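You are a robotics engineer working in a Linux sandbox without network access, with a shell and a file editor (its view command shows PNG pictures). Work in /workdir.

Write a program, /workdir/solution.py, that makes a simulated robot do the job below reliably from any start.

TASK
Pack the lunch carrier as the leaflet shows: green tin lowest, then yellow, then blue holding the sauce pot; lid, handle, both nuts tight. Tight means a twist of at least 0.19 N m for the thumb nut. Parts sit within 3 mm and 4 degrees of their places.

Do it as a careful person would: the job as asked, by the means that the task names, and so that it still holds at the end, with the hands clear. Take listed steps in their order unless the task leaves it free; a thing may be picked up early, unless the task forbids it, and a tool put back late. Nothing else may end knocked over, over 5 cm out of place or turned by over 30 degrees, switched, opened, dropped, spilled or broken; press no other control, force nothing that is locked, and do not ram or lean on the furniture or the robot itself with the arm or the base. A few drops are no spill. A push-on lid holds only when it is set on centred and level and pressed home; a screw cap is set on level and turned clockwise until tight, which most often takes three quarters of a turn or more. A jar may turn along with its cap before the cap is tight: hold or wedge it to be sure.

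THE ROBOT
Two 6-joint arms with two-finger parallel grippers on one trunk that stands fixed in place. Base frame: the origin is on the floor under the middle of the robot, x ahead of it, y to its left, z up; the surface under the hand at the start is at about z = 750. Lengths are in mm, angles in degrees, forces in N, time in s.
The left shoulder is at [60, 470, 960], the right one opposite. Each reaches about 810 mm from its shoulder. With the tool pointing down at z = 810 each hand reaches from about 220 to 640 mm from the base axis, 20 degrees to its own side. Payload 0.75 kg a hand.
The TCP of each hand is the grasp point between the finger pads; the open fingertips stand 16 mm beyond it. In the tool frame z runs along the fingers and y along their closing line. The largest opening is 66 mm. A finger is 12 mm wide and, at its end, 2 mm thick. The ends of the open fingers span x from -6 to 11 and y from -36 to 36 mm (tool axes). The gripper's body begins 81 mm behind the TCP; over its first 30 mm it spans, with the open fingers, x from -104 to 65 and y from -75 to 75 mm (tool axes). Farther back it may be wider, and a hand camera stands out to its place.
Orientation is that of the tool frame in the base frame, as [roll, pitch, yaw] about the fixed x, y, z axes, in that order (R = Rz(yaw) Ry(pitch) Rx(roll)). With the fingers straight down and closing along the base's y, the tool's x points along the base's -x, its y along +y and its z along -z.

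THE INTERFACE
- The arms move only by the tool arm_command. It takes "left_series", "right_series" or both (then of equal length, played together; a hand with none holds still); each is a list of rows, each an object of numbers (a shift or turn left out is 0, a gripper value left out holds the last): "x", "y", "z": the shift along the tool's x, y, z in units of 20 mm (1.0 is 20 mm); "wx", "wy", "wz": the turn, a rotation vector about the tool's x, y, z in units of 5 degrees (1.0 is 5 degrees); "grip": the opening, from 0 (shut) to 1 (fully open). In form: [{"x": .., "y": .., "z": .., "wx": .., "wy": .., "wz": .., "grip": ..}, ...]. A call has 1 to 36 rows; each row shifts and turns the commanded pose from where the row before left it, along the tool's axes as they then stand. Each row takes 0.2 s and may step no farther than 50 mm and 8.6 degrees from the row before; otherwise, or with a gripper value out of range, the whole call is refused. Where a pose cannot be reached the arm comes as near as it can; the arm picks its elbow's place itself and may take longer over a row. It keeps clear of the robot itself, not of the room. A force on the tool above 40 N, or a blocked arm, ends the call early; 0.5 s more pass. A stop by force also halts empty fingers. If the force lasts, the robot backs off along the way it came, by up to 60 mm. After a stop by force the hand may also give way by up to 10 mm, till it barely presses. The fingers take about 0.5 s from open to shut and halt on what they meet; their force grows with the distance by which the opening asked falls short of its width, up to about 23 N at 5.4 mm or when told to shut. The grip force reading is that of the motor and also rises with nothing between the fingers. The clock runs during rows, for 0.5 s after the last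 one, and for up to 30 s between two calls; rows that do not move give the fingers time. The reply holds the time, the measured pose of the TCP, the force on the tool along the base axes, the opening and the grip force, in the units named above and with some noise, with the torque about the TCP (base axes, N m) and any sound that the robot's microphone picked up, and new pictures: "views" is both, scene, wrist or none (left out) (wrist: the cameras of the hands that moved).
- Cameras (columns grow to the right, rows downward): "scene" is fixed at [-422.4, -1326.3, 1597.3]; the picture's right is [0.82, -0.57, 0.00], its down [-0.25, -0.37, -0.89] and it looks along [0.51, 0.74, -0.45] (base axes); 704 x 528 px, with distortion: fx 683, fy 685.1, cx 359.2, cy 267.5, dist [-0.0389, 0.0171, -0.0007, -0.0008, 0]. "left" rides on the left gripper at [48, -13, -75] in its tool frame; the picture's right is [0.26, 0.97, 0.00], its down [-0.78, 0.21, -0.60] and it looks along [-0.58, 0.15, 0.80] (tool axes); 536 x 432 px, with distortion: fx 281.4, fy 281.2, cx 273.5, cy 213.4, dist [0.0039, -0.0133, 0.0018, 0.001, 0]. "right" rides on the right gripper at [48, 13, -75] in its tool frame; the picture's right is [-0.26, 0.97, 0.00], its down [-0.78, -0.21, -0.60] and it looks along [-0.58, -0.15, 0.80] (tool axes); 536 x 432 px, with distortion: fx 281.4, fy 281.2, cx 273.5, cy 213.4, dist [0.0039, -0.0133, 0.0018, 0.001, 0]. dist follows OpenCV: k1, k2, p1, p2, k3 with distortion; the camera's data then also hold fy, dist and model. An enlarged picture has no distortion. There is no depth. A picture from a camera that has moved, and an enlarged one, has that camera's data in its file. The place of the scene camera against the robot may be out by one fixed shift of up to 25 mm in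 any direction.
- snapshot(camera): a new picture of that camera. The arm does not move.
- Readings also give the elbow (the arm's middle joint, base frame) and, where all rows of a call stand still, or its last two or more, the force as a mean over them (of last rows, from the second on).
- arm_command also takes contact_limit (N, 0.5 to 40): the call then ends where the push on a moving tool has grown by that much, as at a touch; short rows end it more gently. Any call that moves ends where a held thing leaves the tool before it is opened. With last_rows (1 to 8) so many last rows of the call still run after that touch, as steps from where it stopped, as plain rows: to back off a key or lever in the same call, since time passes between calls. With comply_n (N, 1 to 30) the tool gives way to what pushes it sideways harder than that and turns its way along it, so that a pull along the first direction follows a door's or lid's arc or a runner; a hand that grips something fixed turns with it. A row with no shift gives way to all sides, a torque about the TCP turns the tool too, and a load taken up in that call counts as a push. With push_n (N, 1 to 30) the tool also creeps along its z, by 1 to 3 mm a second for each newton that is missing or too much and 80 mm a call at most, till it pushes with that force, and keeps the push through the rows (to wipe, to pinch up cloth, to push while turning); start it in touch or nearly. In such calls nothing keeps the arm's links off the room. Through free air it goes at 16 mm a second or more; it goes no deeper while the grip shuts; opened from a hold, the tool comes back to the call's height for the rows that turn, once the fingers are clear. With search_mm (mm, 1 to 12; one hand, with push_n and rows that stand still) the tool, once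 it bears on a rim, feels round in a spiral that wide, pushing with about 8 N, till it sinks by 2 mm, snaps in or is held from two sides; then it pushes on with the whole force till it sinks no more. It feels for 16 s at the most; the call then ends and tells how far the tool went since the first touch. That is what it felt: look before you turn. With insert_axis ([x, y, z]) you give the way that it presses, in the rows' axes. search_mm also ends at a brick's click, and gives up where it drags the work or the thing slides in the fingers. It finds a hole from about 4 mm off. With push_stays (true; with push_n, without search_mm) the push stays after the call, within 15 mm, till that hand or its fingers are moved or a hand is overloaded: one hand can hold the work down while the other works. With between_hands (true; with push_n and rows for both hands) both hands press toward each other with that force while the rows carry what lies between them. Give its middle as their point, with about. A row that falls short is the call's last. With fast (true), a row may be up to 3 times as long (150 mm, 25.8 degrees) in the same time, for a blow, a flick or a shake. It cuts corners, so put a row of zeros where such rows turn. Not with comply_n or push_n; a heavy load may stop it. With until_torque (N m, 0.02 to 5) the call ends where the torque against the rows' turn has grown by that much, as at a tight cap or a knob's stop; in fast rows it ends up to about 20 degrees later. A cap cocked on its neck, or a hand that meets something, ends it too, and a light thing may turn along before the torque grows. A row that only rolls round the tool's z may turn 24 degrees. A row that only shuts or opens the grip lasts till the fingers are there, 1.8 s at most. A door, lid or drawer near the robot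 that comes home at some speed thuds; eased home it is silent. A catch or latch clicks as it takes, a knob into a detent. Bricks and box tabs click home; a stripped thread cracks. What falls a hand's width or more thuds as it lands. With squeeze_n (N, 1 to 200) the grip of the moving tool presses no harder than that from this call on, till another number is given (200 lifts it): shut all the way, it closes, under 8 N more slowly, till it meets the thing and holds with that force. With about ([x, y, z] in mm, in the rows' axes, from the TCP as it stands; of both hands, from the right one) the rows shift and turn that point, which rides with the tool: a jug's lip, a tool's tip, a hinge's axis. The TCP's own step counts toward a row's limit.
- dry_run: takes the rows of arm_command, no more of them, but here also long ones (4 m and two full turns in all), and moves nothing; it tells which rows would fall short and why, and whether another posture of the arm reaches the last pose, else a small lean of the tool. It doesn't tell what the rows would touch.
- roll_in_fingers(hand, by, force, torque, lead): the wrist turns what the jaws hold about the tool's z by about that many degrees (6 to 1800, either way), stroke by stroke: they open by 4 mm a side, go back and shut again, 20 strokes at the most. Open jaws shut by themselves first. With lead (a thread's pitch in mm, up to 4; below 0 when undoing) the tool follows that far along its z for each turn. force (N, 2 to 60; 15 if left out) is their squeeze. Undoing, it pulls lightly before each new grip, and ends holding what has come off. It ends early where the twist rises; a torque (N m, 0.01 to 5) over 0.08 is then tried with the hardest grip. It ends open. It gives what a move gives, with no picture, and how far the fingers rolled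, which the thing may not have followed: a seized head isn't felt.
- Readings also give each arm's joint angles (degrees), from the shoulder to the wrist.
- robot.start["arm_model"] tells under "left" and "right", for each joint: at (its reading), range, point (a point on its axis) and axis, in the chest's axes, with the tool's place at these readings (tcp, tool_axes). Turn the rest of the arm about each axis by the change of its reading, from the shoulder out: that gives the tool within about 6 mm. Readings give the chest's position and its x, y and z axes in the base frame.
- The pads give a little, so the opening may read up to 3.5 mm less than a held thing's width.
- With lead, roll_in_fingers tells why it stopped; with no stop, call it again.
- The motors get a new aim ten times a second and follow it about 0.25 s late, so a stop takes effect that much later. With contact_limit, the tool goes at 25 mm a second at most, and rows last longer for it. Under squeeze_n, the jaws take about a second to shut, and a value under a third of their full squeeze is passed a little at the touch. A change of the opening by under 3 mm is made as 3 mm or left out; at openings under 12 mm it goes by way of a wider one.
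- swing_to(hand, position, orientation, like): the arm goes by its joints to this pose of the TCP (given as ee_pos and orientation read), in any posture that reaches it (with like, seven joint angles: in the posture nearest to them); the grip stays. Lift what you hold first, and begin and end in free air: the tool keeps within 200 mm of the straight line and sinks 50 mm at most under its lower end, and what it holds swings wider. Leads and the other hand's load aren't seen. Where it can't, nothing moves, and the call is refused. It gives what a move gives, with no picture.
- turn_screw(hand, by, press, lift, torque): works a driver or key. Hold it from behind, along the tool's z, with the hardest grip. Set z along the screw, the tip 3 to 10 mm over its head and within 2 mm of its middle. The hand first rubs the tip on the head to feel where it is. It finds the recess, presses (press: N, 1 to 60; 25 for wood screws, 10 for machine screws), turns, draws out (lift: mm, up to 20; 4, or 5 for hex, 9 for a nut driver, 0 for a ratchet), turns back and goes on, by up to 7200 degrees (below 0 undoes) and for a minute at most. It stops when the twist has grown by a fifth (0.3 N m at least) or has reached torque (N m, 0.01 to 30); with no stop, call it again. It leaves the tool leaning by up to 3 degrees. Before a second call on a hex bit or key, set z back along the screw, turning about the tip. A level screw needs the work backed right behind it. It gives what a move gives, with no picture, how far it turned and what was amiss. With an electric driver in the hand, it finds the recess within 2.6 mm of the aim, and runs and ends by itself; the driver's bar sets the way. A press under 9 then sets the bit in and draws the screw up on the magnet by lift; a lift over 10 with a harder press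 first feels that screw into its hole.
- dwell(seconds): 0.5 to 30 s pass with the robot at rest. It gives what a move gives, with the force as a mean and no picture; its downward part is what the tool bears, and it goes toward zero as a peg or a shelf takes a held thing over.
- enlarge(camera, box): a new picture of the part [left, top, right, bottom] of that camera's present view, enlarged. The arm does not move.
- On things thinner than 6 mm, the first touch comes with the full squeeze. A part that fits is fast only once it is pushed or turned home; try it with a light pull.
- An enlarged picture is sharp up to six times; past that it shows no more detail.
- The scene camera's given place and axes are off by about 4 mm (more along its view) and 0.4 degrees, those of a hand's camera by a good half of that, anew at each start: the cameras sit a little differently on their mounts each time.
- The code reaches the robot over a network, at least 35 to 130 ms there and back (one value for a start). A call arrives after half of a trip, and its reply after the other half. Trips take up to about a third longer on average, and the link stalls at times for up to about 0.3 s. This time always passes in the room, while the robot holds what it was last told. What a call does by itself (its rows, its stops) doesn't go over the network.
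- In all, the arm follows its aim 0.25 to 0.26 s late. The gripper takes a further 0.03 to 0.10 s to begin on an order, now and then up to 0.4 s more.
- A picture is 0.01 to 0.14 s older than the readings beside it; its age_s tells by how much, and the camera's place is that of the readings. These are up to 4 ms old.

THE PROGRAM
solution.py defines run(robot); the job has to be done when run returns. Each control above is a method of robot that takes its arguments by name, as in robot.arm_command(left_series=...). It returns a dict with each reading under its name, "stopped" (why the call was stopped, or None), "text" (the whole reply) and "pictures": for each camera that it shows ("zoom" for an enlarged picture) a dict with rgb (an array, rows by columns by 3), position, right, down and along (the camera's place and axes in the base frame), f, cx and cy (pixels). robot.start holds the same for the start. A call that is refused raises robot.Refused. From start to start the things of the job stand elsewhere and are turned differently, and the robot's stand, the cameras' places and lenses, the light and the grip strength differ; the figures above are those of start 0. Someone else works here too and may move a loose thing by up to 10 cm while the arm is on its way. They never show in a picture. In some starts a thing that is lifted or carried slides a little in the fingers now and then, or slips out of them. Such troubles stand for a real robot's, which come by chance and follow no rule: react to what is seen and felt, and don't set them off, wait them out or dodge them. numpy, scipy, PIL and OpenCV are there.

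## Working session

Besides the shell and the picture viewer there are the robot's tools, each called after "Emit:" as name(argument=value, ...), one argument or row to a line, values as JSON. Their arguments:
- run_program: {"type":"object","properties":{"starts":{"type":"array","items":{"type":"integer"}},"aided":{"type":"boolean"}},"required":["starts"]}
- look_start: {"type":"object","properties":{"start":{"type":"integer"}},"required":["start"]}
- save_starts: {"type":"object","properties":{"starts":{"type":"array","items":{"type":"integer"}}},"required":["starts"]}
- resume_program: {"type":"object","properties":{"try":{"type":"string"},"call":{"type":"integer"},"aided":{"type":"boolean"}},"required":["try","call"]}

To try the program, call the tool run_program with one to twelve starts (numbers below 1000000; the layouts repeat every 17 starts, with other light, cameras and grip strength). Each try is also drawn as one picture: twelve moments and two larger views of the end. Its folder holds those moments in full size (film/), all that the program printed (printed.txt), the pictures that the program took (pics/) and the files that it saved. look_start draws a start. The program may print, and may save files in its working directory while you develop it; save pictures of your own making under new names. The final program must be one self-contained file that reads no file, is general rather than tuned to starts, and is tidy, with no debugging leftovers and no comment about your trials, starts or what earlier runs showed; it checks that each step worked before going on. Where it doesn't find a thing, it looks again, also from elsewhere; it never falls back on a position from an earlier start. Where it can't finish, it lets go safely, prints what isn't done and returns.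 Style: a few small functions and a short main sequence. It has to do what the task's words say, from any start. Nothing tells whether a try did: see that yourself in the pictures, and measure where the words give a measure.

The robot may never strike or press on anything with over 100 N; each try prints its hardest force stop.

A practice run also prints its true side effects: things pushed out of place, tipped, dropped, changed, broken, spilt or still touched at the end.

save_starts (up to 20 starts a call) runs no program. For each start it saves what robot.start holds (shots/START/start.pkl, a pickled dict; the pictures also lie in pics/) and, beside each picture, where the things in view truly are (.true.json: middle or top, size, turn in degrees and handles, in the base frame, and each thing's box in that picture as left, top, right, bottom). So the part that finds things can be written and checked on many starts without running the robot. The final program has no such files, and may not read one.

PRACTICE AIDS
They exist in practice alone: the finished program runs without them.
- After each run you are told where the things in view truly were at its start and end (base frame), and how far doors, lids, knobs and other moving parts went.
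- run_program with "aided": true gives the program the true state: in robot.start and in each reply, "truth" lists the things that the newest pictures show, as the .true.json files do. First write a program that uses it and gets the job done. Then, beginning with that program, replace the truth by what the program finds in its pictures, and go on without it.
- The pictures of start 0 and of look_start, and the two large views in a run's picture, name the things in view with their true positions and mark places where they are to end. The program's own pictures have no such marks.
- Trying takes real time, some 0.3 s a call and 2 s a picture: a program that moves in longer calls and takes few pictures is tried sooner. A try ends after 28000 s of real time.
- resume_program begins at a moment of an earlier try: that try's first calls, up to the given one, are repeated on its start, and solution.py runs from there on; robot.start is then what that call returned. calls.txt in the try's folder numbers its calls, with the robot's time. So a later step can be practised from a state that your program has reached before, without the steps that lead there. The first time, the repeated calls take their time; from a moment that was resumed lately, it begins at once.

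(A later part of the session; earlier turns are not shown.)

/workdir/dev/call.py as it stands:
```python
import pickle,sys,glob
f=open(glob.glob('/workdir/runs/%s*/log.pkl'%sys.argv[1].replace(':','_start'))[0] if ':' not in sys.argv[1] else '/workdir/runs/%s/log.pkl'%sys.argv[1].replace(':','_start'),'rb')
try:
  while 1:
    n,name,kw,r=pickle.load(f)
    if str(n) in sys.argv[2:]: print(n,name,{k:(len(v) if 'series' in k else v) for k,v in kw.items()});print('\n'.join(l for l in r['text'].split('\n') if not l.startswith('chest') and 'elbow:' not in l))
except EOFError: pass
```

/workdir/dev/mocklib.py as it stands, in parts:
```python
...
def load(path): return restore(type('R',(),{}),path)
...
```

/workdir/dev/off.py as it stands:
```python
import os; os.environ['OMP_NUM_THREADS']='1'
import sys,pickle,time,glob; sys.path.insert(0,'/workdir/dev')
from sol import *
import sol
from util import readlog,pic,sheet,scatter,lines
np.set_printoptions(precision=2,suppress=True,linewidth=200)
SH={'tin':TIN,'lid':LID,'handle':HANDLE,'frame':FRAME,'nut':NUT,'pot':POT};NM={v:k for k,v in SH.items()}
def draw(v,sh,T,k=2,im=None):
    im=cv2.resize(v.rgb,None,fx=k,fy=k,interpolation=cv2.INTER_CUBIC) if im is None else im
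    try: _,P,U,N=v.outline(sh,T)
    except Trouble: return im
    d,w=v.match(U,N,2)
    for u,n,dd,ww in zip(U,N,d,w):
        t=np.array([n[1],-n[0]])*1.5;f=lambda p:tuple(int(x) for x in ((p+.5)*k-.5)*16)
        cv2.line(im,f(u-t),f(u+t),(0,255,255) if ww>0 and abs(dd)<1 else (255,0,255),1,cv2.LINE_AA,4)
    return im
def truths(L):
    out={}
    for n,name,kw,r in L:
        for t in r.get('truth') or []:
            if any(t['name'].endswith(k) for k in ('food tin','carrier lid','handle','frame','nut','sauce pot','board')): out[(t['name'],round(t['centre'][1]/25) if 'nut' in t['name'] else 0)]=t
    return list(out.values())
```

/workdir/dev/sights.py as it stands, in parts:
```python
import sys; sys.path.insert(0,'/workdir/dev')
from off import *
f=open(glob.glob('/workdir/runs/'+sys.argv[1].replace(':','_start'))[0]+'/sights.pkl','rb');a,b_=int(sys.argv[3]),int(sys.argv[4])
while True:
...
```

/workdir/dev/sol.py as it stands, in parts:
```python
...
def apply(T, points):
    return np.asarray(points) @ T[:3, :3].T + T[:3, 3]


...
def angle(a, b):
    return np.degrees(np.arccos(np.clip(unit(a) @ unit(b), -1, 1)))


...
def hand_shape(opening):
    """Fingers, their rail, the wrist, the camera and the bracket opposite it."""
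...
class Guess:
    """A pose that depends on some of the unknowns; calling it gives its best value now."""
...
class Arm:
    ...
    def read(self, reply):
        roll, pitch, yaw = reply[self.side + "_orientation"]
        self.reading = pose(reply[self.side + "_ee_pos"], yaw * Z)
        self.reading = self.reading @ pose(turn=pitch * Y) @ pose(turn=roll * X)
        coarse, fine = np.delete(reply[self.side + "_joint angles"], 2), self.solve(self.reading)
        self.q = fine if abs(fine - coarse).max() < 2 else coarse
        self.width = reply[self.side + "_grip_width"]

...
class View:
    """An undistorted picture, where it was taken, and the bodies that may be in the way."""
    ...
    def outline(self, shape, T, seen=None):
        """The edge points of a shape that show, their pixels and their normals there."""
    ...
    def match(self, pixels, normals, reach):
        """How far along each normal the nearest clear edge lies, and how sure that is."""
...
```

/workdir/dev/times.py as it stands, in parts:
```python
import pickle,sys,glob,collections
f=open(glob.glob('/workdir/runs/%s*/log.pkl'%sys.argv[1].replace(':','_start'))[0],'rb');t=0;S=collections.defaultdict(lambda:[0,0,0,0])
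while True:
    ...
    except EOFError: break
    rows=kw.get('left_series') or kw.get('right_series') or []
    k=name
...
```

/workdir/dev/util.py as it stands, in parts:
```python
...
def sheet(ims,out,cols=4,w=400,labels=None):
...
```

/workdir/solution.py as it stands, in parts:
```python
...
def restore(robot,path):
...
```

```bash
cd /workdir && for s in 51 52 61; do echo "-- $s"; grep -v 'checkpoint\|saw [gybflhs]\|SCAN\|roll\|off_seat\|no fit [TFLHP]' runs/035_start$s/dbg.txt | grep -A3 'nut\|NUT' | grep -v 'flat\|^--\|PICK [gybflhs]'| sed 's/  */ /g; s/yaw 0.0//; s/ z \[.*//' | cut -c1-110 | head -26; done
```

```text
-- 51
 35 66 no fit NUT [ 600. -216. 758.] 0.39/90
 36 66 no fit NUT [ 604. -110. 758.] 0.35/133
 37 66 saw nut r 0.70/171 n 1 [ 636.9 -121.2 787.6] err [44.4 95.9 31.9]  tilt 51.5/39
 75 193 SURVEYED board [488. -40. 758. 0. 0. -0.7] 
 [ 1.3 0.1 0. -4.9 -1.3 0.6 0. 0. -0.1 -0.2 -0. -0. 5.3 -2.9 1.3 0.3 -0. -0.3 -0. -0.5 -4.9 -0.1 0. 0. ] 
 [-0.7 -0.1 -0.4 1.8 -1.9 -3.7 0. -0. -0. -0.1 -0.1 -0. -2.5 -1.5 1.1 0. 0.6 -0.1 -0.3 1.4 1.4 -0.2 -0.1 -0.1]
 81 208 saw nut r 0.74/161 n 1 [ 630.8 -108.3 793.5] err [ 38.1 108.8 38.1]  tilt 48.7/39
 89 225 SITE [424. -7. 758. 0. 0. 89.]
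 96 243 saw nut r 0.76/136 n 2 [ 630.7 -107.9 793.9] err [ 37.9 109.2 38.6]  tilt 48.0/39
 102 253 trimmed in 0 [-0.7 0.3 1. ] w 31.0
 105 258 held 10.5
 430 872 PICK nut right lean 0 [ 1. 3. 19.] -> [425. -73. 907. 0. 0. 32.]
 438 892 trimmed in 2 [-1. 0.3 -1.4] w 34.5
 441 896 held 24.4
 444 903 saw nut r 0.93/60 n 1 [425. -70.5 946. ] err [ 6.9 -0.5 -1. ]  tilt 0.8/1
 446 909 no fit NUT [425. -71. 946.] 0.49/105
 450 922 !! fit out of sight
 450 922 no fit NUT [425. -71. 948.] 0.32/77
 453 928 saw nut l 0.61/31 n 2 [425.9 -71. 949.7] err [ 8.7 -0. -0.3]  tilt 1.3/1
 457 933 trimmed in 2 [0.8 0.5 0.8 0.5 2.3] w 24.4
 458 933 !! fit out of sight
 458 933 no fit NUT [426. -72. 928.] 0.68/34
 461 937 trimmed in 3 [-0.2 0.2 -0.2 0.2 2.4] w 24.4
 462 937 !! fit out of sight
 462 937 no fit NUT [425. -73. 928.] 0.42/57
 466 949 saw nut r 0.95/56 n 3 [425.7 -73.5 912.6] err [ 7.7 -0.5 0.6]  tilt 0.1/0
-- 52
 37 67 no fit NUT [472. 182. 758.] 0.38/79
 38 67 no fit NUT [ 404. -136. 758.] 0.27/63
 42 76 no fit NUT [ 382. -124. 758.] 0.44/90
 43 76 no fit NUT [644. 32. 758.] 0.44/97
 44 76 !! fit out of sight
 44 76 no fit NUT [564. 40. 758.] None
 49 86 no fit NUT [474. 190. 758.] 0.38/61
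 50 86 no fit NUT [376. -94. 758.] 0.50/171
 51 86 !! fit out of sight
 51 86 no fit NUT [ 408. -122. 758.] None
 57 100 !! fit out of sight
 57 100 no fit NUT [ 552. -408. 758.] None
 58 100 no fit NUT [ 640. -110. 758.] 0.46/90
 63 113 no fit NUT [476. 198. 758.] 0.34/90
 64 113 !! fit out of sight
 64 113 no fit NUT [564. 44. 758.] 0.29/139
 69 122 no fit NUT [474. 182. 758.] 0.39/90
 107 248 SURVEYED board [494. -40. 758. 0. 0. -0.7] 
 [ 1.2 -0.1 -0.3 -4.6 -1.7 -1.9 0. -0.1 -0.2 0.2 -0.4 0.1 -0.8 -4.4 -0.2 0.6 0.6 -0.3 0.6 2.3 -0.6 -0.1 0.2 0.
 [ 0.4 0.2 -0.7 -2.2 -1.3 -0.1 0. -0.2 0.2 -0. -0. 0.1 -1.4 1.4 0.8 -0.2 0.3 0.1 0.8 1. 0.6 -0.1 -0.1 -0.1]
 113 258 no fit NUT [ 379. -119. 758.] 0.38/90
 117 262 no fit NUT [ 379. -119. 758.] 0.34/90
 117 262 !! choose_site lost the nut
 121 265 no fit NUT [476. 178. 758.] 0.32/65
 122 265 no fit NUT [644. 32. 758.] 0.45/123
 123 265 no fit NUT [ 534. -372. 758.] 0.29/63
-- 61
 38 68 no fit NUT [328. 130. 758.] 0.44/90
 39 68 no fit NUT [580. 140. 758.] 0.43/121
 45 82 !! fit out of sight
 45 82 no fit NUT [364. 174. 758.] None
 46 82 no fit NUT [552. 208. 758.] 0.47/180
 52 92 no fit NUT [330. 124. 758.] 0.47/90
 53 92 !! fit out of sight
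 53 92 no fit NUT [502. 162. 758.] 0.40/40
 54 92 no fit NUT [612. 424. 758.] 0.33/169
 59 107 saw nut r 0.63/134 n 1 [ 491.9 -342.1 760. ] err [ -0.2 -143. -6.2]  tilt 99.8/0
 92 230 SURVEYED board [434. 76. 758. 0. 0. -0.7] 
 [ 0.4 0. -0.2 -2.6 2.3 -0.6 0. -0. -0.3 -0.1 0.3 -0.1 1.2 -5.9 -0.4 0. 0.3 -0.2 3.4 0.6 3.7 -0. 0. -0. ] 
 [-0.3 -0.2 -0.2 1.3 -1.1 -2. 0. -0.1 0.1 0. -0.1 0. -5.6 -6.4 1.1 0. 0.4 -0.1 -1.9 -1.5 3.3 -0.2 0.3 0.2]
 94 237 saw nut r 0.67/126 n 2 [ 487.2 -341.2 757. ] err [ -4.9 -142.1 -9.1]  tilt 98.7/0
 106 256 SITE [393. -3. 758. 0. 0. 89.]
 116 276 trimmed in 0 [-0.2 -0.7 1.2] w 31.0
 164 361 trimmed in 2 [-0.3 -0.6 -1.1] w 22.6
 167 366 held 2.2
 559 1133 no fit NUT [ 487. -342. 762.] 0.50/167
 562 1137 no fit NUT [ 487. -342. 762.] 0.49/168
 562 1137 !! shift lost the nut
 565 1141 no fit NUT [ 334. -340. 758.] 0.50/212
 571 1151 !! fit out of sight
 571 1151 no fit NUT [318. 168. 758.] None
 576 1161 saw nut l 0.96/90 n 1 [325.5 124.5 748.3] err [-2.6 -6.4 -7.9]  tilt 46.3/47
 576 1161 !! fit_part no way to bring the nut to the frame
```

```bash
cd /workdir && cat > dev/fits.py <<'E'
# contact sheet of fit pictures: fits.py RUN n n RUN n...   (film frames with f-prefix)
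import sys,glob,cv2; sys.path.insert(0,'/workdir/dev')
from util import sheet
fs=[]
for n in sys.argv[1:]:
    if ':' in n: d=glob.glob('/workdir/runs/'+n.replace(':','_start'))[0];continue
    fs+=sorted(glob.glob(f'{d}/film/*'))[int(n[1:]):][:1] if n[0]=='f' else glob.glob(f'{d}/fits/{int(n):04d}*') or glob.glob(f'{d}/pics/{int(n):03d}*png')
c=2 if len(fs) in (2,4) else 4 if len(fs)>6 else min(3,len(fs))
sheet([cv2.imread(f)[...,::-1] for f in fs],'/workdir/tmp/s.png',c,500 if len(fs)<3 else 400 if len(fs)<7 else 320,[f.split('/')[-1] for f in fs])
E
python dev/fits.py 035:51 35 37 446 458 035:52 42 50 113 035:61 38 52 59 576 559
```

```text
(no output)
```

View /workdir/tmp/s.png

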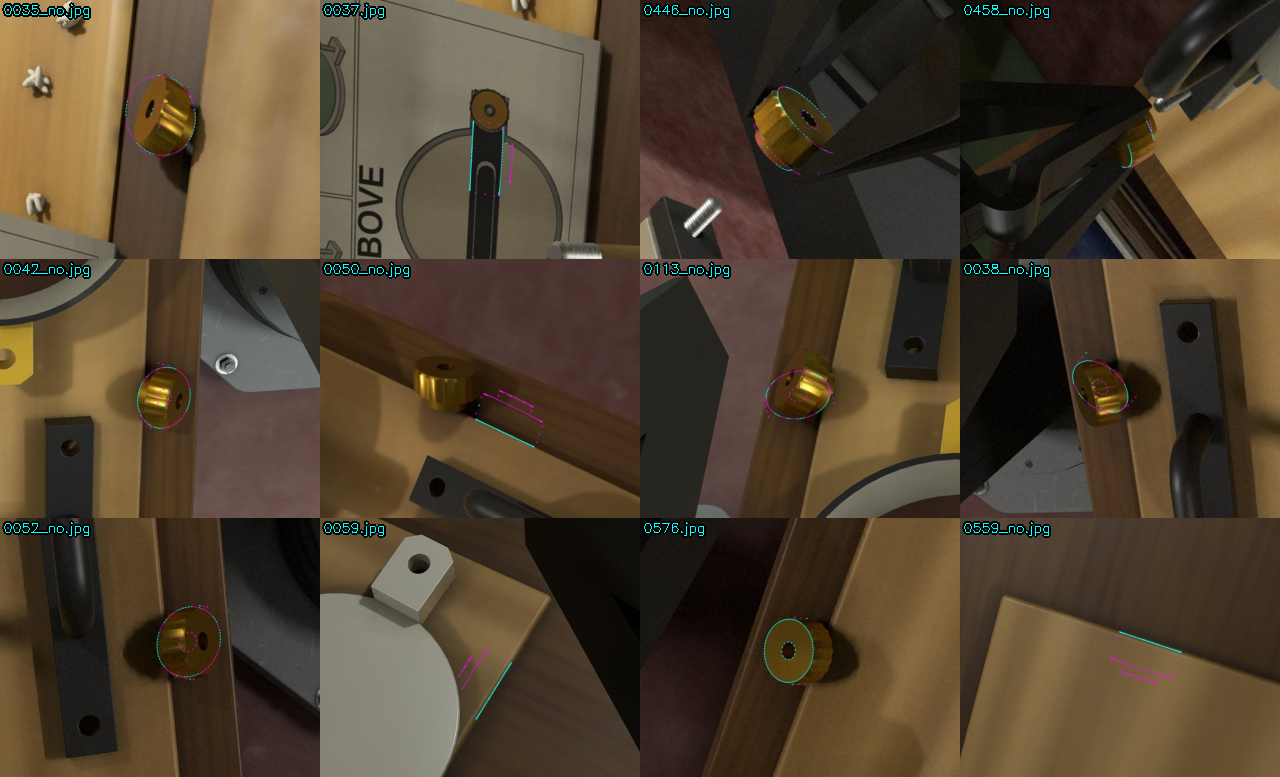

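```bash
cd /workdir && cat > dev/tr.sh <<'E'
# tr.sh RUN:START [before] [pattern]: context of troubles
f=/workdir/runs/$(echo $1 | sed 's/:/_start/')/dbg.txt
grep -v 'checkpoint\|out of sight' $f | grep -B${2:-3} "!!.*${3:-}" | sed 's/  */ /g; s/yaw 0.0//; s/ z \[.*//; s/the commanded.*//' | cut -c1-120 | head -${4:-40}
E
for s in 56 58 65; do echo "= $s"; sh dev/tr.sh 035:$s 3; done; echo = 51; sh dev/tr.sh 035:51 3 '\(moved\|clear\)'; echo = 63;  grep -v 'checkpoint\|out of sight\|saw\|SCAN\|off_seat\|trimmed' runs/035_start63/dbg.txt | sed 's/  */ /g; s/the commanded.*//' | cut -c1-110 | awk '$1>80' | head -60
```

```text
= 56
 77 210 no fit TIN [ 307. -197. 758.] 0.12/274
 78 210 saw nut r 0.97/90 n 2 flat [408.6 -74.9 758. ] err [-0.4 0.1 -0. ]  tilt 0.0/0
 80 213 no fit TIN [ 307. -197. 758.] 0.07/292
 80 213 !! choose_site lost the yellow tin
--
 693 1570 saw frame l 0.73/150 n 2 flat [316.8 59.8 758. ] err [0.8 0.8 0. ] yaw -1.5 tilt 0.0/0
 697 1583 trimmed in 0 [-0.1 0.2 1.2] w 42.0
 701 1591 saw nut r 0.67/87 n 1 [300.5 -7.2 908. ] err [ 0.4 -0.1 -0.1]  tilt 1.1/0
 703 1596 !! tighten the nut has moved
= 58
 106 251 saw nut r 0.69/90 n 1 flat [ 547.5 -196.2 758. ] err [-5.5 -5.2 -0. ]  tilt 0.0/0
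 107 251 no fit TIN [ 394. -167. 758.] 0.07/299
 109 254 no fit TIN [ 394. -167. 758.] 0.07/291
 109 254 !! choose_site lost the yellow tin
--
 584 1190 saw frame r 0.64/126 n 1 [418.9 -6.7 765.5] err [-0.9 -7.6 7.2] yaw -0.1 tilt 5.1/0
 587 1203 no fit NUT [427. 62. 945.] None
 588 1203 no fit FRAME [419. -7. 766.] 0.44/199
 588 1203 !! measure lost the frame
--
 703 1462 saw frame r 0.62/141 n 2 flat [423.5 -3. 758.1] err [-5.5 -4. 0.1] yaw 0.4 tilt 0.0/0
 708 1479 trimmed in 0 [ 0.3 -0.8 -1. ] w 41.9
 711 1487 saw nut l 0.74/90 n 1 [431.8 66.2 908. ] err [-5.3 -1.8 0. ]  tilt 0.2/0
 713 1491 !! tighten the nut has moved
= 65
 296 638 trimmed in 3 [-0.1 0.1 0.5 -0.1 1.7] w 2.8
 297 638 saw blue tin r 0.79/259 n 3 [431.8 14.6 902.6] err [ 6.6 -4.3 0.9] yaw -1.0 tilt 0.5/1
 297 638 off_seat blue tin [ 1. 62.1 0.5]
 317 661 !! trim the left hand does not get to its place
--
 491 981 trimmed in 2 [ 0.2 -0.3 0.1 -0.2 2.7] w 10.7
 492 981 saw handle r 0.92/176 n 3 [431.8 14.5 928.6] err [ 6.7 -3.4 -0.7] yaw -1.2 tilt 0.5/2
 492 981 off_seat handle [ 0.8 30. 0.5]
 512 1004 !! trim the left hand does not get to its place
= 51
 522 1101 saw frame r 0.67/111 n 1 flat [424.4 -0.7 758. ] err [8.4 2.3 0. ] yaw -0.3 tilt 0.0/0
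 522 1101 PICK nut right lean 44 [-3. 0. 19.] -> [ 527. -105. 758. 0. 0. 89.]
 525 1108 saw nut r 0.54/156 n 1 [ 639. -106.9 784.5] err [ 45.8 110.3 29.6]  tilt 42.9/39
 525 1108 !! pick the nut has moved
 529 1121 saw nut r 0.67/212 n 1 [ 680.9 -112.5 744.8] err [ 87.8 104.6 -10.1]  tilt 43.6/39
 530 1121 saw frame r 0.69/106 n 2 flat [424.6 -1.7 758. ] err [8.6 1.3 0. ] yaw -0.1 tilt 0.0/0
 530 1121 PICK nut right lean 44 [-3. 0. 19.] -> [ 535. -105. 758. 0. 0. 89.]
 531 1123 !! travel no clear way for the right arm
= 63
 83 154 no fit HANDLE [610. -32. 758.] 0.40/173
 115 251 SURVEYED board [494. 104. 758. 0. 0. 0.] 
 [-0.6 0.5 0.1 0.9 0.4 0.4 0. -0.1 0.2 0.1 -0.2 0.1 1.6 0.7 -0.8 -0. -0.4 0.1 1. -0.6 -0.8 -0.1 0.1 0.1] 
 [ 0. -0.1 -0.2 1. -0.4 1.2 0. -0.1 -0.1 -0.1 -0.1 0. -0.6 -1.4 0.6 -0.1 0.3 0. 0.7 -1. -2.4 -0. 0. 0. ]
 128 275 SITE [430. 120. 758. 0. 0. 75.]
 134 284 PICK handle left lean 0 [-3. -0. 44.] -> [406. 280. 758. 0. 0. 90.]
 142 298 !! send the left arm stopped: stopped in row 6 (left hand): the held thing left the tool; 
 147 309 no fit HANDLE [530. 104. 899.] 0.49/166
 149 312 no fit HANDLE [530. 104. 899.] 0.47/174
 153 316 no fit HANDLE [608. 72. 758.] 0.44/202
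 159 334 no fit HANDLE [612. 50. 758.] 0.33/182
 161 334 no fit HANDLE [612. 20. 758.] 0.39/150
 166 347 no fit HANDLE [608. 134. 758.] 0.48/141
 167 347 no fit HANDLE [608. 182. 758.] 0.49/183
 172 358 no fit HANDLE [608. 62. 758.] 0.43/198
 173 358 no fit HANDLE [610. 14. 758.] 0.39/198
 174 358 no fit HANDLE [610. -8. 758.] 0.34/194
 184 380 no fit HANDLE [608. 106. 758.] 0.40/194
 185 380 no fit HANDLE [610. -62. 758.] 0.28/154
 189 391 no fit HANDLE [606. 50. 758.] 0.50/149
 190 391 no fit HANDLE [606. -12. 758.] 0.37/201
 196 402 no fit HANDLE [610. -64. 758.] 0.40/166
 210 429 PICK nut right lean 30 [-6. -3. 16.] -> [438. 56. 758. 0. 0. 0.]
 219 448 held 24.9
 222 457 let go 24.9
 232 482 PICK nut left lean 0 [-3. -2. 19.] -> [406. 280. 758. 0. 0. 0.]
 241 500 held 24.9
 244 509 let go 24.9
 255 525 PICK nut left lean 0 [ 1. -3. 19.] -> [438. 328. 758. 0. 0. 30.]
 263 542 held 24.4
 266 550 let go 24.4
 274 561 PICK frame left lean 0 [ 68. 3. 133.] -> [430. 120. 758. 0. 0. 75.]
 283 577 held 5.6
 286 584 let go 5.5
 289 588 PICK green tin left lean 0 [ 3. -51. 43.] -> [ 433. 118. 764. -0. 0. -104.]
 298 609 held 3.2
 326 663 let go 3.2
 341 710 PICK yellow tin left lean 30 [-24. 45. 43.] -> [433. 118. 802. 0. -0. 75.]
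 354 734 held 2.9
 390 786 !! trim the left hand does not get to its place
 395 804 let go 2.9
 398 807 PICK yellow tin left lean 0 [ 38. -34. 43.] -> [434. 119. 802. -0. -0. 76.]
 406 827 held 2.2
 407 830 !! send the left arm stopped: stopped in row 7 (left hand): the held thing left the tool; 
 416 845 no fit HANDLE [619. -26. 734.] 0.48/199
 420 850 PICK yellow tin left lean 0 [-38. 34. 43.] -> [434. 119. 802. -0. -0. 76.]
 423 858 no fit TIN [616. 273. 753.] 0.42/217
 423 858 !! pick lost the yellow tin
 439 887 no fit TIN [604. 242. 758.] 0.20/294
 440 887 no fit TIN [622. 274. 758.] 0.46/224
 448 902 no fit TIN [640. 44. 758.] 0.19/246
 455 911 PICK yellow tin left lean 0 [-38. 34. 43.] -> [434. 118. 802. -0. -0. 76.]
 467 931 held 2.2
 467 931 !! travel no clear way for the left arm
 471 944 let go 2.2
 474 948 PICK yellow tin left lean 0 [-38. 34. 43.] -> [434. 118. 802. -0. -0. 76.]
 481 958 held 2.2
 525 1025 let go 2.2
 535 1059 PICK blue tin left lean 0 [-38. 34. 43.] -> [435. 117. 840. 0. 0. 76.]
 543 1080 held 2.2
```

```bash
cd /workdir && cat > dev/track.py <<'E'
# track.py RUN:START name from to : true pose of a thing per call
import pickle,sys,glob
f=open(glob.glob('/workdir/runs/%s*/log.pkl'%sys.argv[1].replace(':','_start'))[0],'rb');last=None
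while True:
    try: n,name,kw,r=pickle.load(f)
    except EOFError: break
    if int(sys.argv[3])<=n<=int(sys.argv[4]):
        rows=kw.get('left_series') or kw.get('right_series') or [];s='left' if 'left_series' in kw else 'right'
        tt=[([int(v) for v in t['centre']],t['yaw'],t['tilt']) for t in r.get('truth') or [] if sys.argv[2] in t['name'] and 'yaw' in t]
        if rows or tt!=last: print(n,*(('%.0f'%r['time_s'],s[0],len(rows),[round(v) for v in r[s+'_ee_pos']],'w',r[s+'_grip_width'],'f',r[s+'_gripper_force'],(r['stopped'] or '')[:17],'SOUND' if 'thud' in r['text'] else '') if rows else ()),tt if tt!=last else '')
        last=tt
E
python dev/track.py 035:63 handle 137 150; python dev/track.py 035:63 yellow 352 410 | awk '$1<374 || $1>388'; grep -B8 -m1 'held thing' runs/035_start61/dbg.txt | grep -v saw | cut -c1-100
```

```text
137 [([388, 90, 781], -90.0, 0)]
138 292 l 6 [387, 83, 825] w 30.9 f 0.1   
139 294 l 6 [386, 85, 806] w 30.9 f 0.1   
140 294 l 2 [385, 85, 805] w 30.9 f 0.1   
141 295 l 1 [385, 85, 804] w 10.6 f 25.6   [([388, 90, 781], -89.0, 1)]
142 298 l 6 [382, 86, 823] w 0.0 f 20.3 stopped in row 6  SOUND [([591, 53, 87], 76.0, 77)]
143 299 l 1 [382, 86, 823] w 12.0 f 0.0   [([575, 70, 8], 69.0, 97)]
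144 302 l 13 [382, 88, 864] w 12.0 f 0.0   
145 307 l 22 [366, 44, 1177] w 12.0 f 0.0   
146 309 l 1 [365, 45, 1182] w 65.9 f 0.1   
148 312 l 14 [375, 34, 1125] w 65.9 f 0.1   
150 316 l 12 [383, 148, 1078] w 65.9 f 0.0   
352 730 l 1 [400, -114, 807] w 2.9 f 25.7   [([448, -86, 780], -89.0, 0)]
353 732 l 6 [399, -112, 823] w 2.9 f 26.0   [([446, -83, 794], -89.0, 2)]
354 734 l 6 [400, -112, 856] w 2.9 f 25.6   [([448, -85, 828], -89.0, 1)]
355 741 l 30 [379, 100, 982] w 2.9 f 26.1   [([429, 114, 956], -104.0, 3)]
356 742 l 2 [381, 101, 967] w 2.9 f 26.0   [([431, 115, 940], -103.0, 3)]
357 746 r 16 [400, -127, 1024] w 65.9 f 0.0   [([431, 115, 939], -103.0, 3)]
360 753 r 21 [219, 0, 1034] w 65.9 f 0.0   
361 [([431, 116, 939], -103.0, 3)]
362 [([431, 116, 938], -103.0, 3)]
363 756 l 3 [383, 100, 958] w 2.9 f 25.6   [([434, 114, 933], -104.0, 1)]
364 757 l 5 [382, 102, 950] w 2.9 f 25.6   [([433, 116, 926], -105.0, 1)]
365 758 l 3 [381, 100, 947] w 2.9 f 25.9   [([432, 114, 922], -105.0, 1)]
366 760 l 3 [385, 100, 948] w 2.9 f 25.6   [([436, 114, 924], -104.0, 1)]
367 761 l 3 [381, 101, 947] w 2.9 f 26.2   [([432, 115, 922], -105.0, 0)]
368 762 l 4 [384, 100, 948] w 2.9 f 26.5   [([436, 114, 924], -105.0, 1)]
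369 763 l 3 [383, 100, 948] w 2.9 f 25.9   [([434, 114, 923], -105.0, 1)]
371 765 l 2 [383, 101, 947] w 2.9 f 26.2   [([434, 115, 923], -105.0, 1)]
372 766 l 2 [384, 99, 948] w 2.9 f 25.9   [([435, 113, 924], -104.0, 1)]
373 767 l 3 [383, 101, 947] w 2.9 f 26.0   [([434, 115, 922], -105.0, 1)]
389 785 l 4 [384, 101, 946] w 2.9 f 25.7   [([435, 116, 921], -104.0, 0)]
390 786 l 4 [382, 100, 946] w 2.9 f 25.9   [([433, 115, 921], -105.0, 0)]
391 790 l 13 [383, 100, 993] w 2.9 f 25.5   [([433, 113, 968], -105.0, 0)]
392 796 r 27 [412, -441, 1083] w 65.9 f 0.0   [([434, 113, 971], -105.0, 1)]
393 800 l 14 [478, 214, 860] w 2.9 f 26.2   [([529, 226, 837], -106.0, 1)]
394 802 l 7 [478, 212, 820] w 2.9 f 25.6   [([529, 226, 797], -105.0, 0)]
395 804 l 7 [476, 212, 802] w 2.9 f 25.7   [([527, 226, 780], -105.0, 0)]
396 804 l 1 [476, 211, 803] w 23.0 f 0.1   [([527, 226, 779], -105.0, 0)]
397 807 l 8 [476, 214, 852] w 23.0 f 0.1   
399 817 l 36 [563, 280, 899] w 23.0 f 0.0   
400 818 l 5 [567, 253, 856] w 23.0 f 0.1   
402 821 l 6 [570, 250, 823] w 23.0 f 0.1   
403 822 l 6 [568, 252, 802] w 23.0 f 0.0   
404 823 l 1 [568, 252, 802] w 2.2 f 26.6   [([527, 226, 780], -106.0, 0)]
405 825 l 6 [565, 254, 813] w 2.2 f 26.0   [([524, 228, 790], -106.0, 1)]
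406 827 l 6 [567, 253, 852] w 2.2 f 26.1   [([526, 227, 828], -106.0, 0)]
407 830 l 17 [569, 253, 983] w 0.0 f 20.3 stopped in row 7   [([619, 272, 777], -133.0, 8)]
408 831 l 1 [569, 254, 981] w 12.0 f 0.1   
409 835 l 13 [562, 257, 1030] w 12.0 f 0.0   
410 839 l 19 [514, 306, 1080] w 12.0 f 0.0   
 106    256 SITE [393.  -3. 758.   0.   0.  89.]
 111    264 PICK handle left lean 0 [-3. -0. 44.] -> [379. 141. 758.   0.   0.  59.]
 116    276  trimmed in 0 [-0.2 -0.7  1.2] w 31.0
 119    281 !! send the left arm stopped: stopped in row 6 (left hand): the held thing left the tool
```

```bash
cd /workdir && python dev/track.py 035:61 handle 117 124; python dev/call.py 035:63 142 407 | grep -v '^right\|chest\|elbow\|joint\|orient' | cut -c1-260; python dev/call.py 035:61 119 | grep -v '^right\|chest\|elbow\|joint\|orient' | cut -c1-260; ls runs/035_start63/film; grep -l 'held thing left' runs/*/dbg.txt runs/*/printed.txt
```

```text
117 277 l 1 [360, 80, 804] w 10.7 f 20.6   [([362, 87, 781], -91.0, 1)]
118 279 l 6 [358, 83, 820] w 10.7 f 21.0   [([360, 90, 798], -91.0, 1)]
119 281 l 6 [359, 80, 853] w 0.0 f 16.0 stopped in row 6   [([368, 87, 781], -91.0, 0)]
120 282 l 1 [359, 80, 853] w 12.0 f 0.0   
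121 285 l 13 [357, 81, 895] w 12.0 f 0.0   
122 289 l 14 [348, 189, 1108] w 12.0 f 0.0   
123 290 l 1 [348, 190, 1107] w 65.6 f 0.0   
142 arm_command {'left_series': 6}
time_s: 298.0
left_ee_pos: [382.5, 85.9, 823.1]
left_contact_force: [-0.2, 0.0, 0.7]
left_torque: [0.06, -0.01, -0.02]
left_grip_width: 0.0
left_gripper_force: 20.3
heard: thud
stopped in row 6 (left hand): the held thing left the tool; the commanded pose is now the measured one
407 arm_command {'left_series': 17}
time_s: 829.6
left_ee_pos: [569.2, 253.4, 983.1]
left_contact_force: [8.3, -3.8, 2.3]
left_torque: [0.05, 0.17, -0.04]
left_grip_width: 0.0
left_gripper_force: 20.3
stopped in row 7 (left hand): the held thing left the tool; the commanded pose is now the measured one
119 arm_command {'left_series': 6}
time_s: 280.9
left_ee_pos: [358.9, 80.1, 853.2]
left_contact_force: [1.9, -1.4, 0.1]
left_torque: [0.13, 0.12, 0.02]
left_grip_width: 0.0
left_gripper_force: 16.0
stopped in row 6 (left hand): the held thing left the tool; the commanded pose is now the measured one
00_0s.png
01_50s.png
02_95s.png
03_150s.png
04_235s.png
05_334s.png
06_420s.png
07_584s.png
08_807s.png
09_995s.png
10_1169s.png
11_1335s.png
runs/023_start9/dbg.txt
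runs/025_start9/dbg.txt
runs/026_start9/dbg.txt
runs/030_start9/dbg.txt
runs/033_start9/dbg.txt
runs/035_start61/dbg.txt
runs/035_start63/dbg.txt
runs/023_start9/printed.txt
runs/026_start9/printed.txt
runs/033_start9/printed.txt
runs/035_start61/printed.txt
runs/035_start63/printed.txt
```

```bash
cd /workdir && awk '$1>=364 && $1<=376' runs/035_start63/mov.txt | sed 's/  */ /g; s/goal.*miss/miss/' | cut -c1-150; awk '$1>=300 && $1<=307' runs/035_start65/mov.txt | sed 's/  */ /g' | cut -c1-190; cat > dev/resume.py <<'E'
w=restore(robot,'/workdir/runs/035_start63/cp_115.pkl')
def show(r): print(r['time_s'],r['left_ee_pos'],r['left_grip_width'],r['left_gripper_force'],r['stopped'],[(t['centre'],t['tilt']) for t in r['truth'] if 'handle' in t['name']])
show(robot.arm_command(left_series=[{'grip':0}],squeeze_n=10))
for i in range(4): show(robot.arm_command(left_series=[{'z':-.25}]*5+[{}]))
E
cp dev/resume.py tmp/r1.py; touch solution.py
```

```text
364 l 4 miss [ 0.05 -0.5 0.68 -0.14 -0.47 -0.51] bias [-0.4 -0.47 -0.7 0.37 0.22 -0.93] way [ 1 1 1 -1 -1 -1] tcp [-1.3 1.6 0.4]
365 l 2 miss [-0.01 0.18 -0. 0.49 0.4 -0.12] bias [-0.45 0.03 -1.37 0.51 0.69 -0.42] way [ 1 1 1 1 -1 1] tcp [-1.7 -0.2 -1.7]
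366 l 2 miss [-0.02 0.07 -0.13 -0.15 -0.36 0.45] bias [-0.44 -0.14 -1.37 0.02 0.3 -0.3 ] way [ 1 1 1 -1 -1 1] tcp [ 1.8 -0.6 0.6]
367 l 2 miss [ 0.03 -0. -0.06 -0.03 0.71 -0.16] bias [-0.42 -0.22 -1.25 0.17 0.66 -0.75] way [ 1 1 1 1 1 -1] tcp [-2. 0.7 -0.5]
368 l 3 miss [-0. 0.06 -0.14 -0.27 -0.25 0.17] bias [-0.45 -0.21 -1.18 0.2 -0.05 -0.59] way [ 1 1 1 -1 -1 1] tcp [ 1.6 -0.3 0.5]
369 l 2 miss [ 0. 0.04 -0.06 -0. 0. -0.1 ] bias [-0.44 -0.27 -1.04 0.47 0.2 -0.76] way [ 1 1 1 1 1 -1] tcp [ 0.2 -0.2 0.1]
371 l 1 miss [-0.06 0.03 -0.02 0.13 0.16 -0.29] bias [-0.45 -0.31 -0.98 0.47 0.2 -0.66] way [ 1 1 1 -1 1 -1] tcp [-0.2 0.2 -0.3]
372 l 1 miss [ 0.04 -0.02 0.07 0.42 -0.6 0.17] bias [-0.39 -0.35 -0.96 0.34 0.04 -0.37] way [ 1 1 1 1 -1 1] tcp [ 0.7 -1.6 0.8]
373 l 2 miss [ 0.03 0. -0.04 -0.37 0.21 0.05] bias [-0.43 -0.33 -1.02 -0.08 0.64 -0.54] way [ 1 1 1 -1 1 -1] tcp [-0.2 0.6 -0.3]
374 l 1 miss [-0.04 0.04 -0.06 -0.14 0.29 0.37] bias [-0.46 -0.33 -0.98 0.3 0.43 -0.58] way [ 1 1 1 1 -1 1] tcp [-0.2 0.7 -0.5]
375 l 2 miss [ 0.01 0.03 0.05 0.07 -0.17 -0.26] bias [-0.41 -0.37 -0.92 0.44 0.14 -0.95] way [ 1 1 1 1 -1 -1] tcp [ 0.1 -0.3 -0.3]
376 l 1 miss [-0.03 -0.05 0.06 0.18 0.28 -0.16] bias [-0.43 -0.4 -0.97 0.36 0.31 -0.69] way [ 1 1 1 -1 1 1] tcp [-1.1 0.4 -0.2]
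300 l 1 goal [50.4 37.5 55.5 1.2 87.6 99.3] miss [ 0.01 -0.08 0.38 -0.1 -0.89 -0.15] bias [ 0.07 -1.95 -0.28 -0.09 -0.12 -0.17] way [ 1 1 1 -1 -1 -1] tcp [ 1.3 -1.1 -1.2]
301 l 2 goal [50.4 37.4 55.9 1.2 87.2 99.3] miss [-0.01 0.09 -0.11 0.1 0.6 0.23] bias [ 0.06 -1.87 -0.66 0.01 0.77 -0.02] way [1 1 1 1 1 1] tcp [-1.3 1.2 -0.3]
302 l 2 goal [50.4 37.5 55.8 1.2 87.4 99.3] miss [-0. 0.01 -0.03 -0.22 0.05 -0.35] bias [ 0.07 -1.96 -0.55 -0.1 0.17 -0.25] way [ 1 1 1 -1 -1 -1] tcp [0.5 0.5 0. ]
303 l 2 goal [50.4 37.5 55.8 1.2 87.4 99.3] miss [-0.01 -0.01 0.05 0.17 -0.18 0.04] bias [ 0.07 -1.98 -0.52 0.12 0.12 0.09] way [ 1 1 1 1 -1 1] tcp [-0.1 -0.7 -0.1]
304 l 1 goal [50.3 37.5 55.8 1.3 87.3 99.3] miss [ 0.02 0. 0.03 -0.09 0.27 0.07] bias [ 0.08 -1.96 -0.57 -0.06 0.3 0.06] way [ 1 1 1 -1 1 -1] tcp [-0.6 0.9 -0.2]
305 l 2 goal [50.4 37.5 55.8 1.2 87.3 99.3] miss [-0.03 0.1 -0.17 0.07 -0.16 0.01] bias [ 0.06 -1.96 -0.6 0.03 0.03 -0.01] way [ 1 1 1 1 -1 -1] tcp [ 0.7 -0.9 -0.1]
306 l 2 goal [50.3 37.6 55.7 1.3 87.5 99.3] miss [ 0. -0.02 0.07 0.19 0.22 -0.36] bias [ 0.09 -2.07 -0.44 -0.04 0.18 -0.02] way [ 1 1 1 1 1 -1] tcp [-1.2 0.4 -0.1]
307 l 2 goal [50.3 37.6 55.7 1.3 87.4 99.3] miss [-0. 0.01 0.03 -0.15 -0.12 0.56] bias [ 0.09 -2.04 -0.51 -0.23 -0.04 0.34] way [ 1 1 1 -1 -1 1] tcp [ 0.6 0.1 -0.3]
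```

Emit:
resume_program(
  try="035_start63",
  call=140,
  aided=true,
)

```text
start 63: the program ran to its end; ended at 304 s after 5 calls; force stops 0; side effects: none; picture: runs/036_start63/film.png
truly, at the start (base frame, mm): carrier frame middle [530.0, 100.0, 839.0], turned -90.0 degrees; green food tin middle [523.0, 278.0, 779.0], turned 5.0 degrees; yellow food tin middle [450.0, -85.0, 779.0], turned -90.0 degrees; blue food tin middle [461.0, 514.0, 779.0], turned -8.0 degrees; red sauce pot middle [437.0, 404.0, 769.0], turned 118.0 degrees; carrier lid middle [593.0, -222.0, 768.0], turned 72.0 degrees; carrier handle middle [388.0, 90.0, 781.0], turned -90.0 degrees; thumb nut middle [565.0, -35.0, 765.0], turned -90.0 degrees; thumb nut middle [439.0, 137.0, 765.0], turned -34.0 degrees; long bamboo board middle [495.0, 100.0, 754.0], turned -90.0 degrees; lunch leaflet middle [713.0, 115.0, 874.0], turned -90.0 degrees
truly, at the end (base frame, mm): carrier frame middle [530.0, 100.0, 839.0], turned -90.0 degrees; green food tin middle [523.0, 278.0, 779.0], turned 5.0 degrees; yellow food tin middle [450.0, -85.0, 779.0], turned -90.0 degrees; blue food tin middle [461.0, 514.0, 779.0], turned -8.0 degrees; red sauce pot middle [437.0, 404.0, 769.0], turned 118.0 degrees; carrier lid middle [593.0, -222.0, 768.0], turned 72.0 degrees; carrier handle middle [71.0, 183.0, 69.0], turned -54.0 degrees; thumb nut middle [565.0, -35.0, 765.0], turned -90.0 degrees; thumb nut middle [439.0, 137.0, 765.0], turned -34.0 degrees; long bamboo board middle [495.0, 100.0, 754.0], turned -90.0 degrees; rice crumb middle [657.0, -32.0, 753.0], turned 120.0 degrees; lunch leaflet middle [713.0, 115.0, 874.0], turned -90.0 degrees; rice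 crumb middle [662.0, -76.0, 753.0], turned -90.0 degrees; rice crumb middle [650.0, -98.0, 753.0], turned 50.0 degrees; rice crumb middle [690.0, -52.0, 753.0], turned -20.0 degrees; rice crumb middle [722.0, -64.0, 753.0], turned -170.0 degrees
296.3 [385.0, 85.5, 803.0] 11.1 10.0 None [([388.0, 90.0, 781.0], 2)]
298.0 [380.1, 91.7, 804.9] 11.1 9.3 None [([382.0, 96.0, 783.0], 1)]
300.1 [379.7, 90.0, 829.9] 0.0 0.1 stopped in row 6 (left hand): the held thing left the tool; the commanded pose is now the measured one [([71.0, 183.0, 69.0], 0)]
301.9 [377.5, 93.9, 839.5] 0.0 0.0 None [([71.0, 183.0, 69.0], 0)]
303.6 [378.9, 92.5, 864.0] 0.0 0.0 None [([71.0, 183.0, 69.0], 0)]
```

```bash
cd /workdir && cat > dev/resume.py <<'E'
w=restore(robot,'/workdir/runs/035_start63/cp_115.pkl')
def show(r): print(r['time_s'],r['left_ee_pos'],r['left_grip_width'],r['left_gripper_force'],str(r['stopped'])[:17],[(t['centre'],t['tilt']) for t in r['truth'] if 'handle' in t['name']])
show(robot.arm_command(left_series=[{'grip':8.3/66}]))
for i in range(3): show(robot.arm_command(left_series=[{'z':-.3}]*5+[{}]))
E
touch solution.py
```

```text
(no output)
```

Emit:
resume_program(
  try="035_start63",
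  call=140,
  aided=true,
)

```text
start 63: the program ran to its end; ended at 301 s after 4 calls; force stops 0; side effects: lc handle is still touched; picture: runs/037_start63/film.png
truly, at the start (base frame, mm): carrier frame middle [530.0, 100.0, 839.0], turned -90.0 degrees; green food tin middle [523.0, 278.0, 779.0], turned 5.0 degrees; yellow food tin middle [450.0, -85.0, 779.0], turned -90.0 degrees; blue food tin middle [461.0, 514.0, 779.0], turned -8.0 degrees; red sauce pot middle [437.0, 404.0, 769.0], turned 118.0 degrees; carrier lid middle [593.0, -222.0, 768.0], turned 72.0 degrees; carrier handle middle [388.0, 90.0, 781.0], turned -90.0 degrees; thumb nut middle [565.0, -35.0, 765.0], turned -90.0 degrees; thumb nut middle [439.0, 137.0, 765.0], turned -34.0 degrees; long bamboo board middle [495.0, 100.0, 754.0], turned -90.0 degrees; lunch leaflet middle [713.0, 115.0, 874.0], turned -90.0 degrees
truly, at the end (base frame, mm): carrier frame middle [530.0, 100.0, 839.0], turned -90.0 degrees; green food tin middle [523.0, 278.0, 779.0], turned 5.0 degrees; yellow food tin middle [450.0, -85.0, 779.0], turned -90.0 degrees; blue food tin middle [461.0, 514.0, 779.0], turned -8.0 degrees; red sauce pot middle [437.0, 404.0, 769.0], turned 118.0 degrees; carrier lid middle [593.0, -222.0, 768.0], turned 72.0 degrees; carrier handle middle [382.0, 96.0, 846.0], turned -89.0 degrees; thumb nut middle [565.0, -35.0, 765.0], turned -90.0 degrees; thumb nut middle [439.0, 137.0, 765.0], turned -34.0 degrees; long bamboo board middle [495.0, 100.0, 754.0], turned -90.0 degrees; rice crumb middle [657.0, -32.0, 753.0], turned 120.0 degrees; lunch leaflet middle [713.0, 115.0, 874.0], turned -90.0 degrees; rice crumb middle [662.0, -76.0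, 753.0], turned -90.0 degrees; rice crumb middle [690.0, -52.0, 753.0], turned -20.0 degrees; rice crumb middle [722.0, -64.0, 753.0], turned -170.0 degrees
295.5 [385.3, 85.0, 804.3] 11.1 12.4 None [([388.0, 90.0, 781.0], 1)]
297.2 [379.2, 92.3, 808.7] 11.1 12.1 None [([381.0, 98.0, 785.0], 1)]
299.0 [380.4, 90.3, 839.2] 11.1 12.6 None [([382.0, 95.0, 816.0], 1)]
300.8 [380.3, 90.8, 869.4] 11.1 11.8 None [([382.0, 96.0, 846.0], 1)]
```

```bash
cd /workdir && cat > dev/data.py <<'E'
import sys; sys.path.insert(0,'/workdir/dev')
from off import *
MID={'TIN':21.3,'LID':10,'HANDLE':22.7,'FRAME':81,'NUT':7,'POT':11.5};KEY={'TIN':'food tin','LID':'carrier lid','HANDLE':'carrier handle','FRAME':'carrier frame','NUT':'thumb nut','POT':'sauce pot'}
def shp(k): return hand_shape(k) if isinstance(k,int) else getattr(sol,k)
def sights(pat,want=lambda n,nm,T0:True):
    for d in sorted(glob.glob('/workdir/runs/'+pat.replace(':','_start'))):
        S={};f=open(d+'/sights.pkl','rb')
        while True:
            try: s=pickle.load(f);S[s[0]]=s
            except EOFError: break
        f=open(d+'/log.pkl','rb')
        while True:
            try: n,name,kw,r=pickle.load(f)
            except EOFError: break
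            if n in S:
                _,nm,C,T0,b,bodies=S[n]
                if not want(n,nm,C@T0): continue
                p=dict(r['pictures']['zoom']);p['rgb']=cv2.imdecode(p['rgb'],1)
                v=View(p,Guess(C.copy),[(shp(k),C@T) for k,T in bodies])
                yield d[-11:].replace('_start',':').lstrip('/s'),n,nm,v,C@T0,b and (C@b[0],b[1]),[t for t in r.get('truth') or [] if KEY[nm.rstrip('0123456')] in t['name']]
def error(nm,T,tt):
    if not tt: return 99,0,0
    c=apply(T,MID[nm]*Z);t=min(tt,key=lambda t:norm(c-t['centre']));yaw=np.degrees(np.arctan2(T[1,0],T[0,0]))
    return norm(c-t['centre']),0 if nm in('NUT','POT') else abs((yaw-t['yaw']+90)%180-90),abs(angle(T[:3,2],Z)-t['tilt'])
is_id=lambda T0: abs(T0[:3,:3]-np.eye(3)).max()<1e-6
E
cat > tmp/t.py <<'E'
import sys; sys.path.insert(0,'/workdir/dev')
from data import *
import collections
R=collections.defaultdict(list)
for d,n,nm,v,T0,b,tt in sights('035:*'):
    if not b: continue
    try: _,P,U,N=v.outline(shp(nm),b[0])
    except Trouble: continue
    m,s=v.match(U,N,2);ok=(s>0)&(abs(m)<1);w=((N@inv(N.T@N+np.eye(2)))*N).sum(1);w/=w.sum()
    e=error(nm,b[0],tt);good=e[0]<(32 if n<60 else 16) and e[1]<5 and e[2]<7
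    R[nm,'id' if is_id(T0) else 'look',good].append((ok.mean(),w@ok))
for k in sorted(R):
    a=np.array(R[k]);p=[0,2,10,50] if k[2] else [50,90,98,100];print(*k,len(a),np.percentile(a[:,0],p),np.percentile(a[:,1],p))
E
python tmp/t.py
```

```text
FRAME id False 12 [0.36 0.49 0.69 0.75] [0.38 0.48 0.65 0.7 ]
FRAME id True 10 [0.74 0.74 0.74 0.78] [0.68 0.68 0.69 0.73]
FRAME look False 18 [0.75 0.77 0.79 0.79] [0.73 0.76 0.77 0.78]
FRAME look True 374 [0.25 0.47 0.57 0.68] [0.28 0.47 0.57 0.66]
HANDLE id False 32 [0.4  0.6  0.71 0.78] [0.28 0.38 0.42 0.45]
HANDLE id True 12 [0.47 0.54 0.76 0.84] [0.33 0.43 0.78 0.84]
HANDLE look False 20 [0.77 0.91 0.94 0.95] [0.81 0.89 0.97 0.97]
HANDLE look True 165 [0.54 0.66 0.73 0.84] [0.52 0.61 0.7  0.83]
LID id False 28 [0.32 0.41 0.5  0.59] [0.32 0.41 0.49 0.58]
LID id True 9 [0.81 0.82 0.83 0.86] [0.8  0.81 0.83 0.86]
LID look False 49 [0.4  0.49 0.59 0.67] [0.39 0.49 0.59 0.66]
LID look True 165 [0.43 0.59 0.69 0.8 ] [0.42 0.57 0.69 0.8 ]
NUT id False 104 [0.41 0.55 0.7  0.9 ] [0.36 0.46 0.57 0.9 ]
NUT id True 16 [0.69 0.7  0.75 0.88] [0.69 0.71 0.77 0.88]
NUT look False 38 [0.52 0.67 0.74 0.76] [0.42 0.65 0.66 0.67]
NUT look True 214 [0.29 0.48 0.67 0.86] [0.32 0.47 0.67 0.86]
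POT id False 4 [0.33 0.35 0.35 0.35] [0.27 0.35 0.35 0.36]
POT id True 10 [0.69 0.69 0.72 0.77] [0.69 0.7  0.72 0.76]
POT look True 154 [0.52 0.55 0.61 0.76] [0.49 0.54 0.6  0.76]
TIN id False 348 [0.34 0.85 0.9  0.97] [0.33 0.85 0.9  0.96]
TIN id True 42 [0.45 0.47 0.67 0.83] [0.43 0.47 0.69 0.83]
TIN look False 46 [0.54 0.7  0.91 0.92] [0.54 0.7  0.91 0.93]
TIN look True 478 [0.42 0.69 0.75 0.82] [0.43 0.69 0.74 0.81]
```

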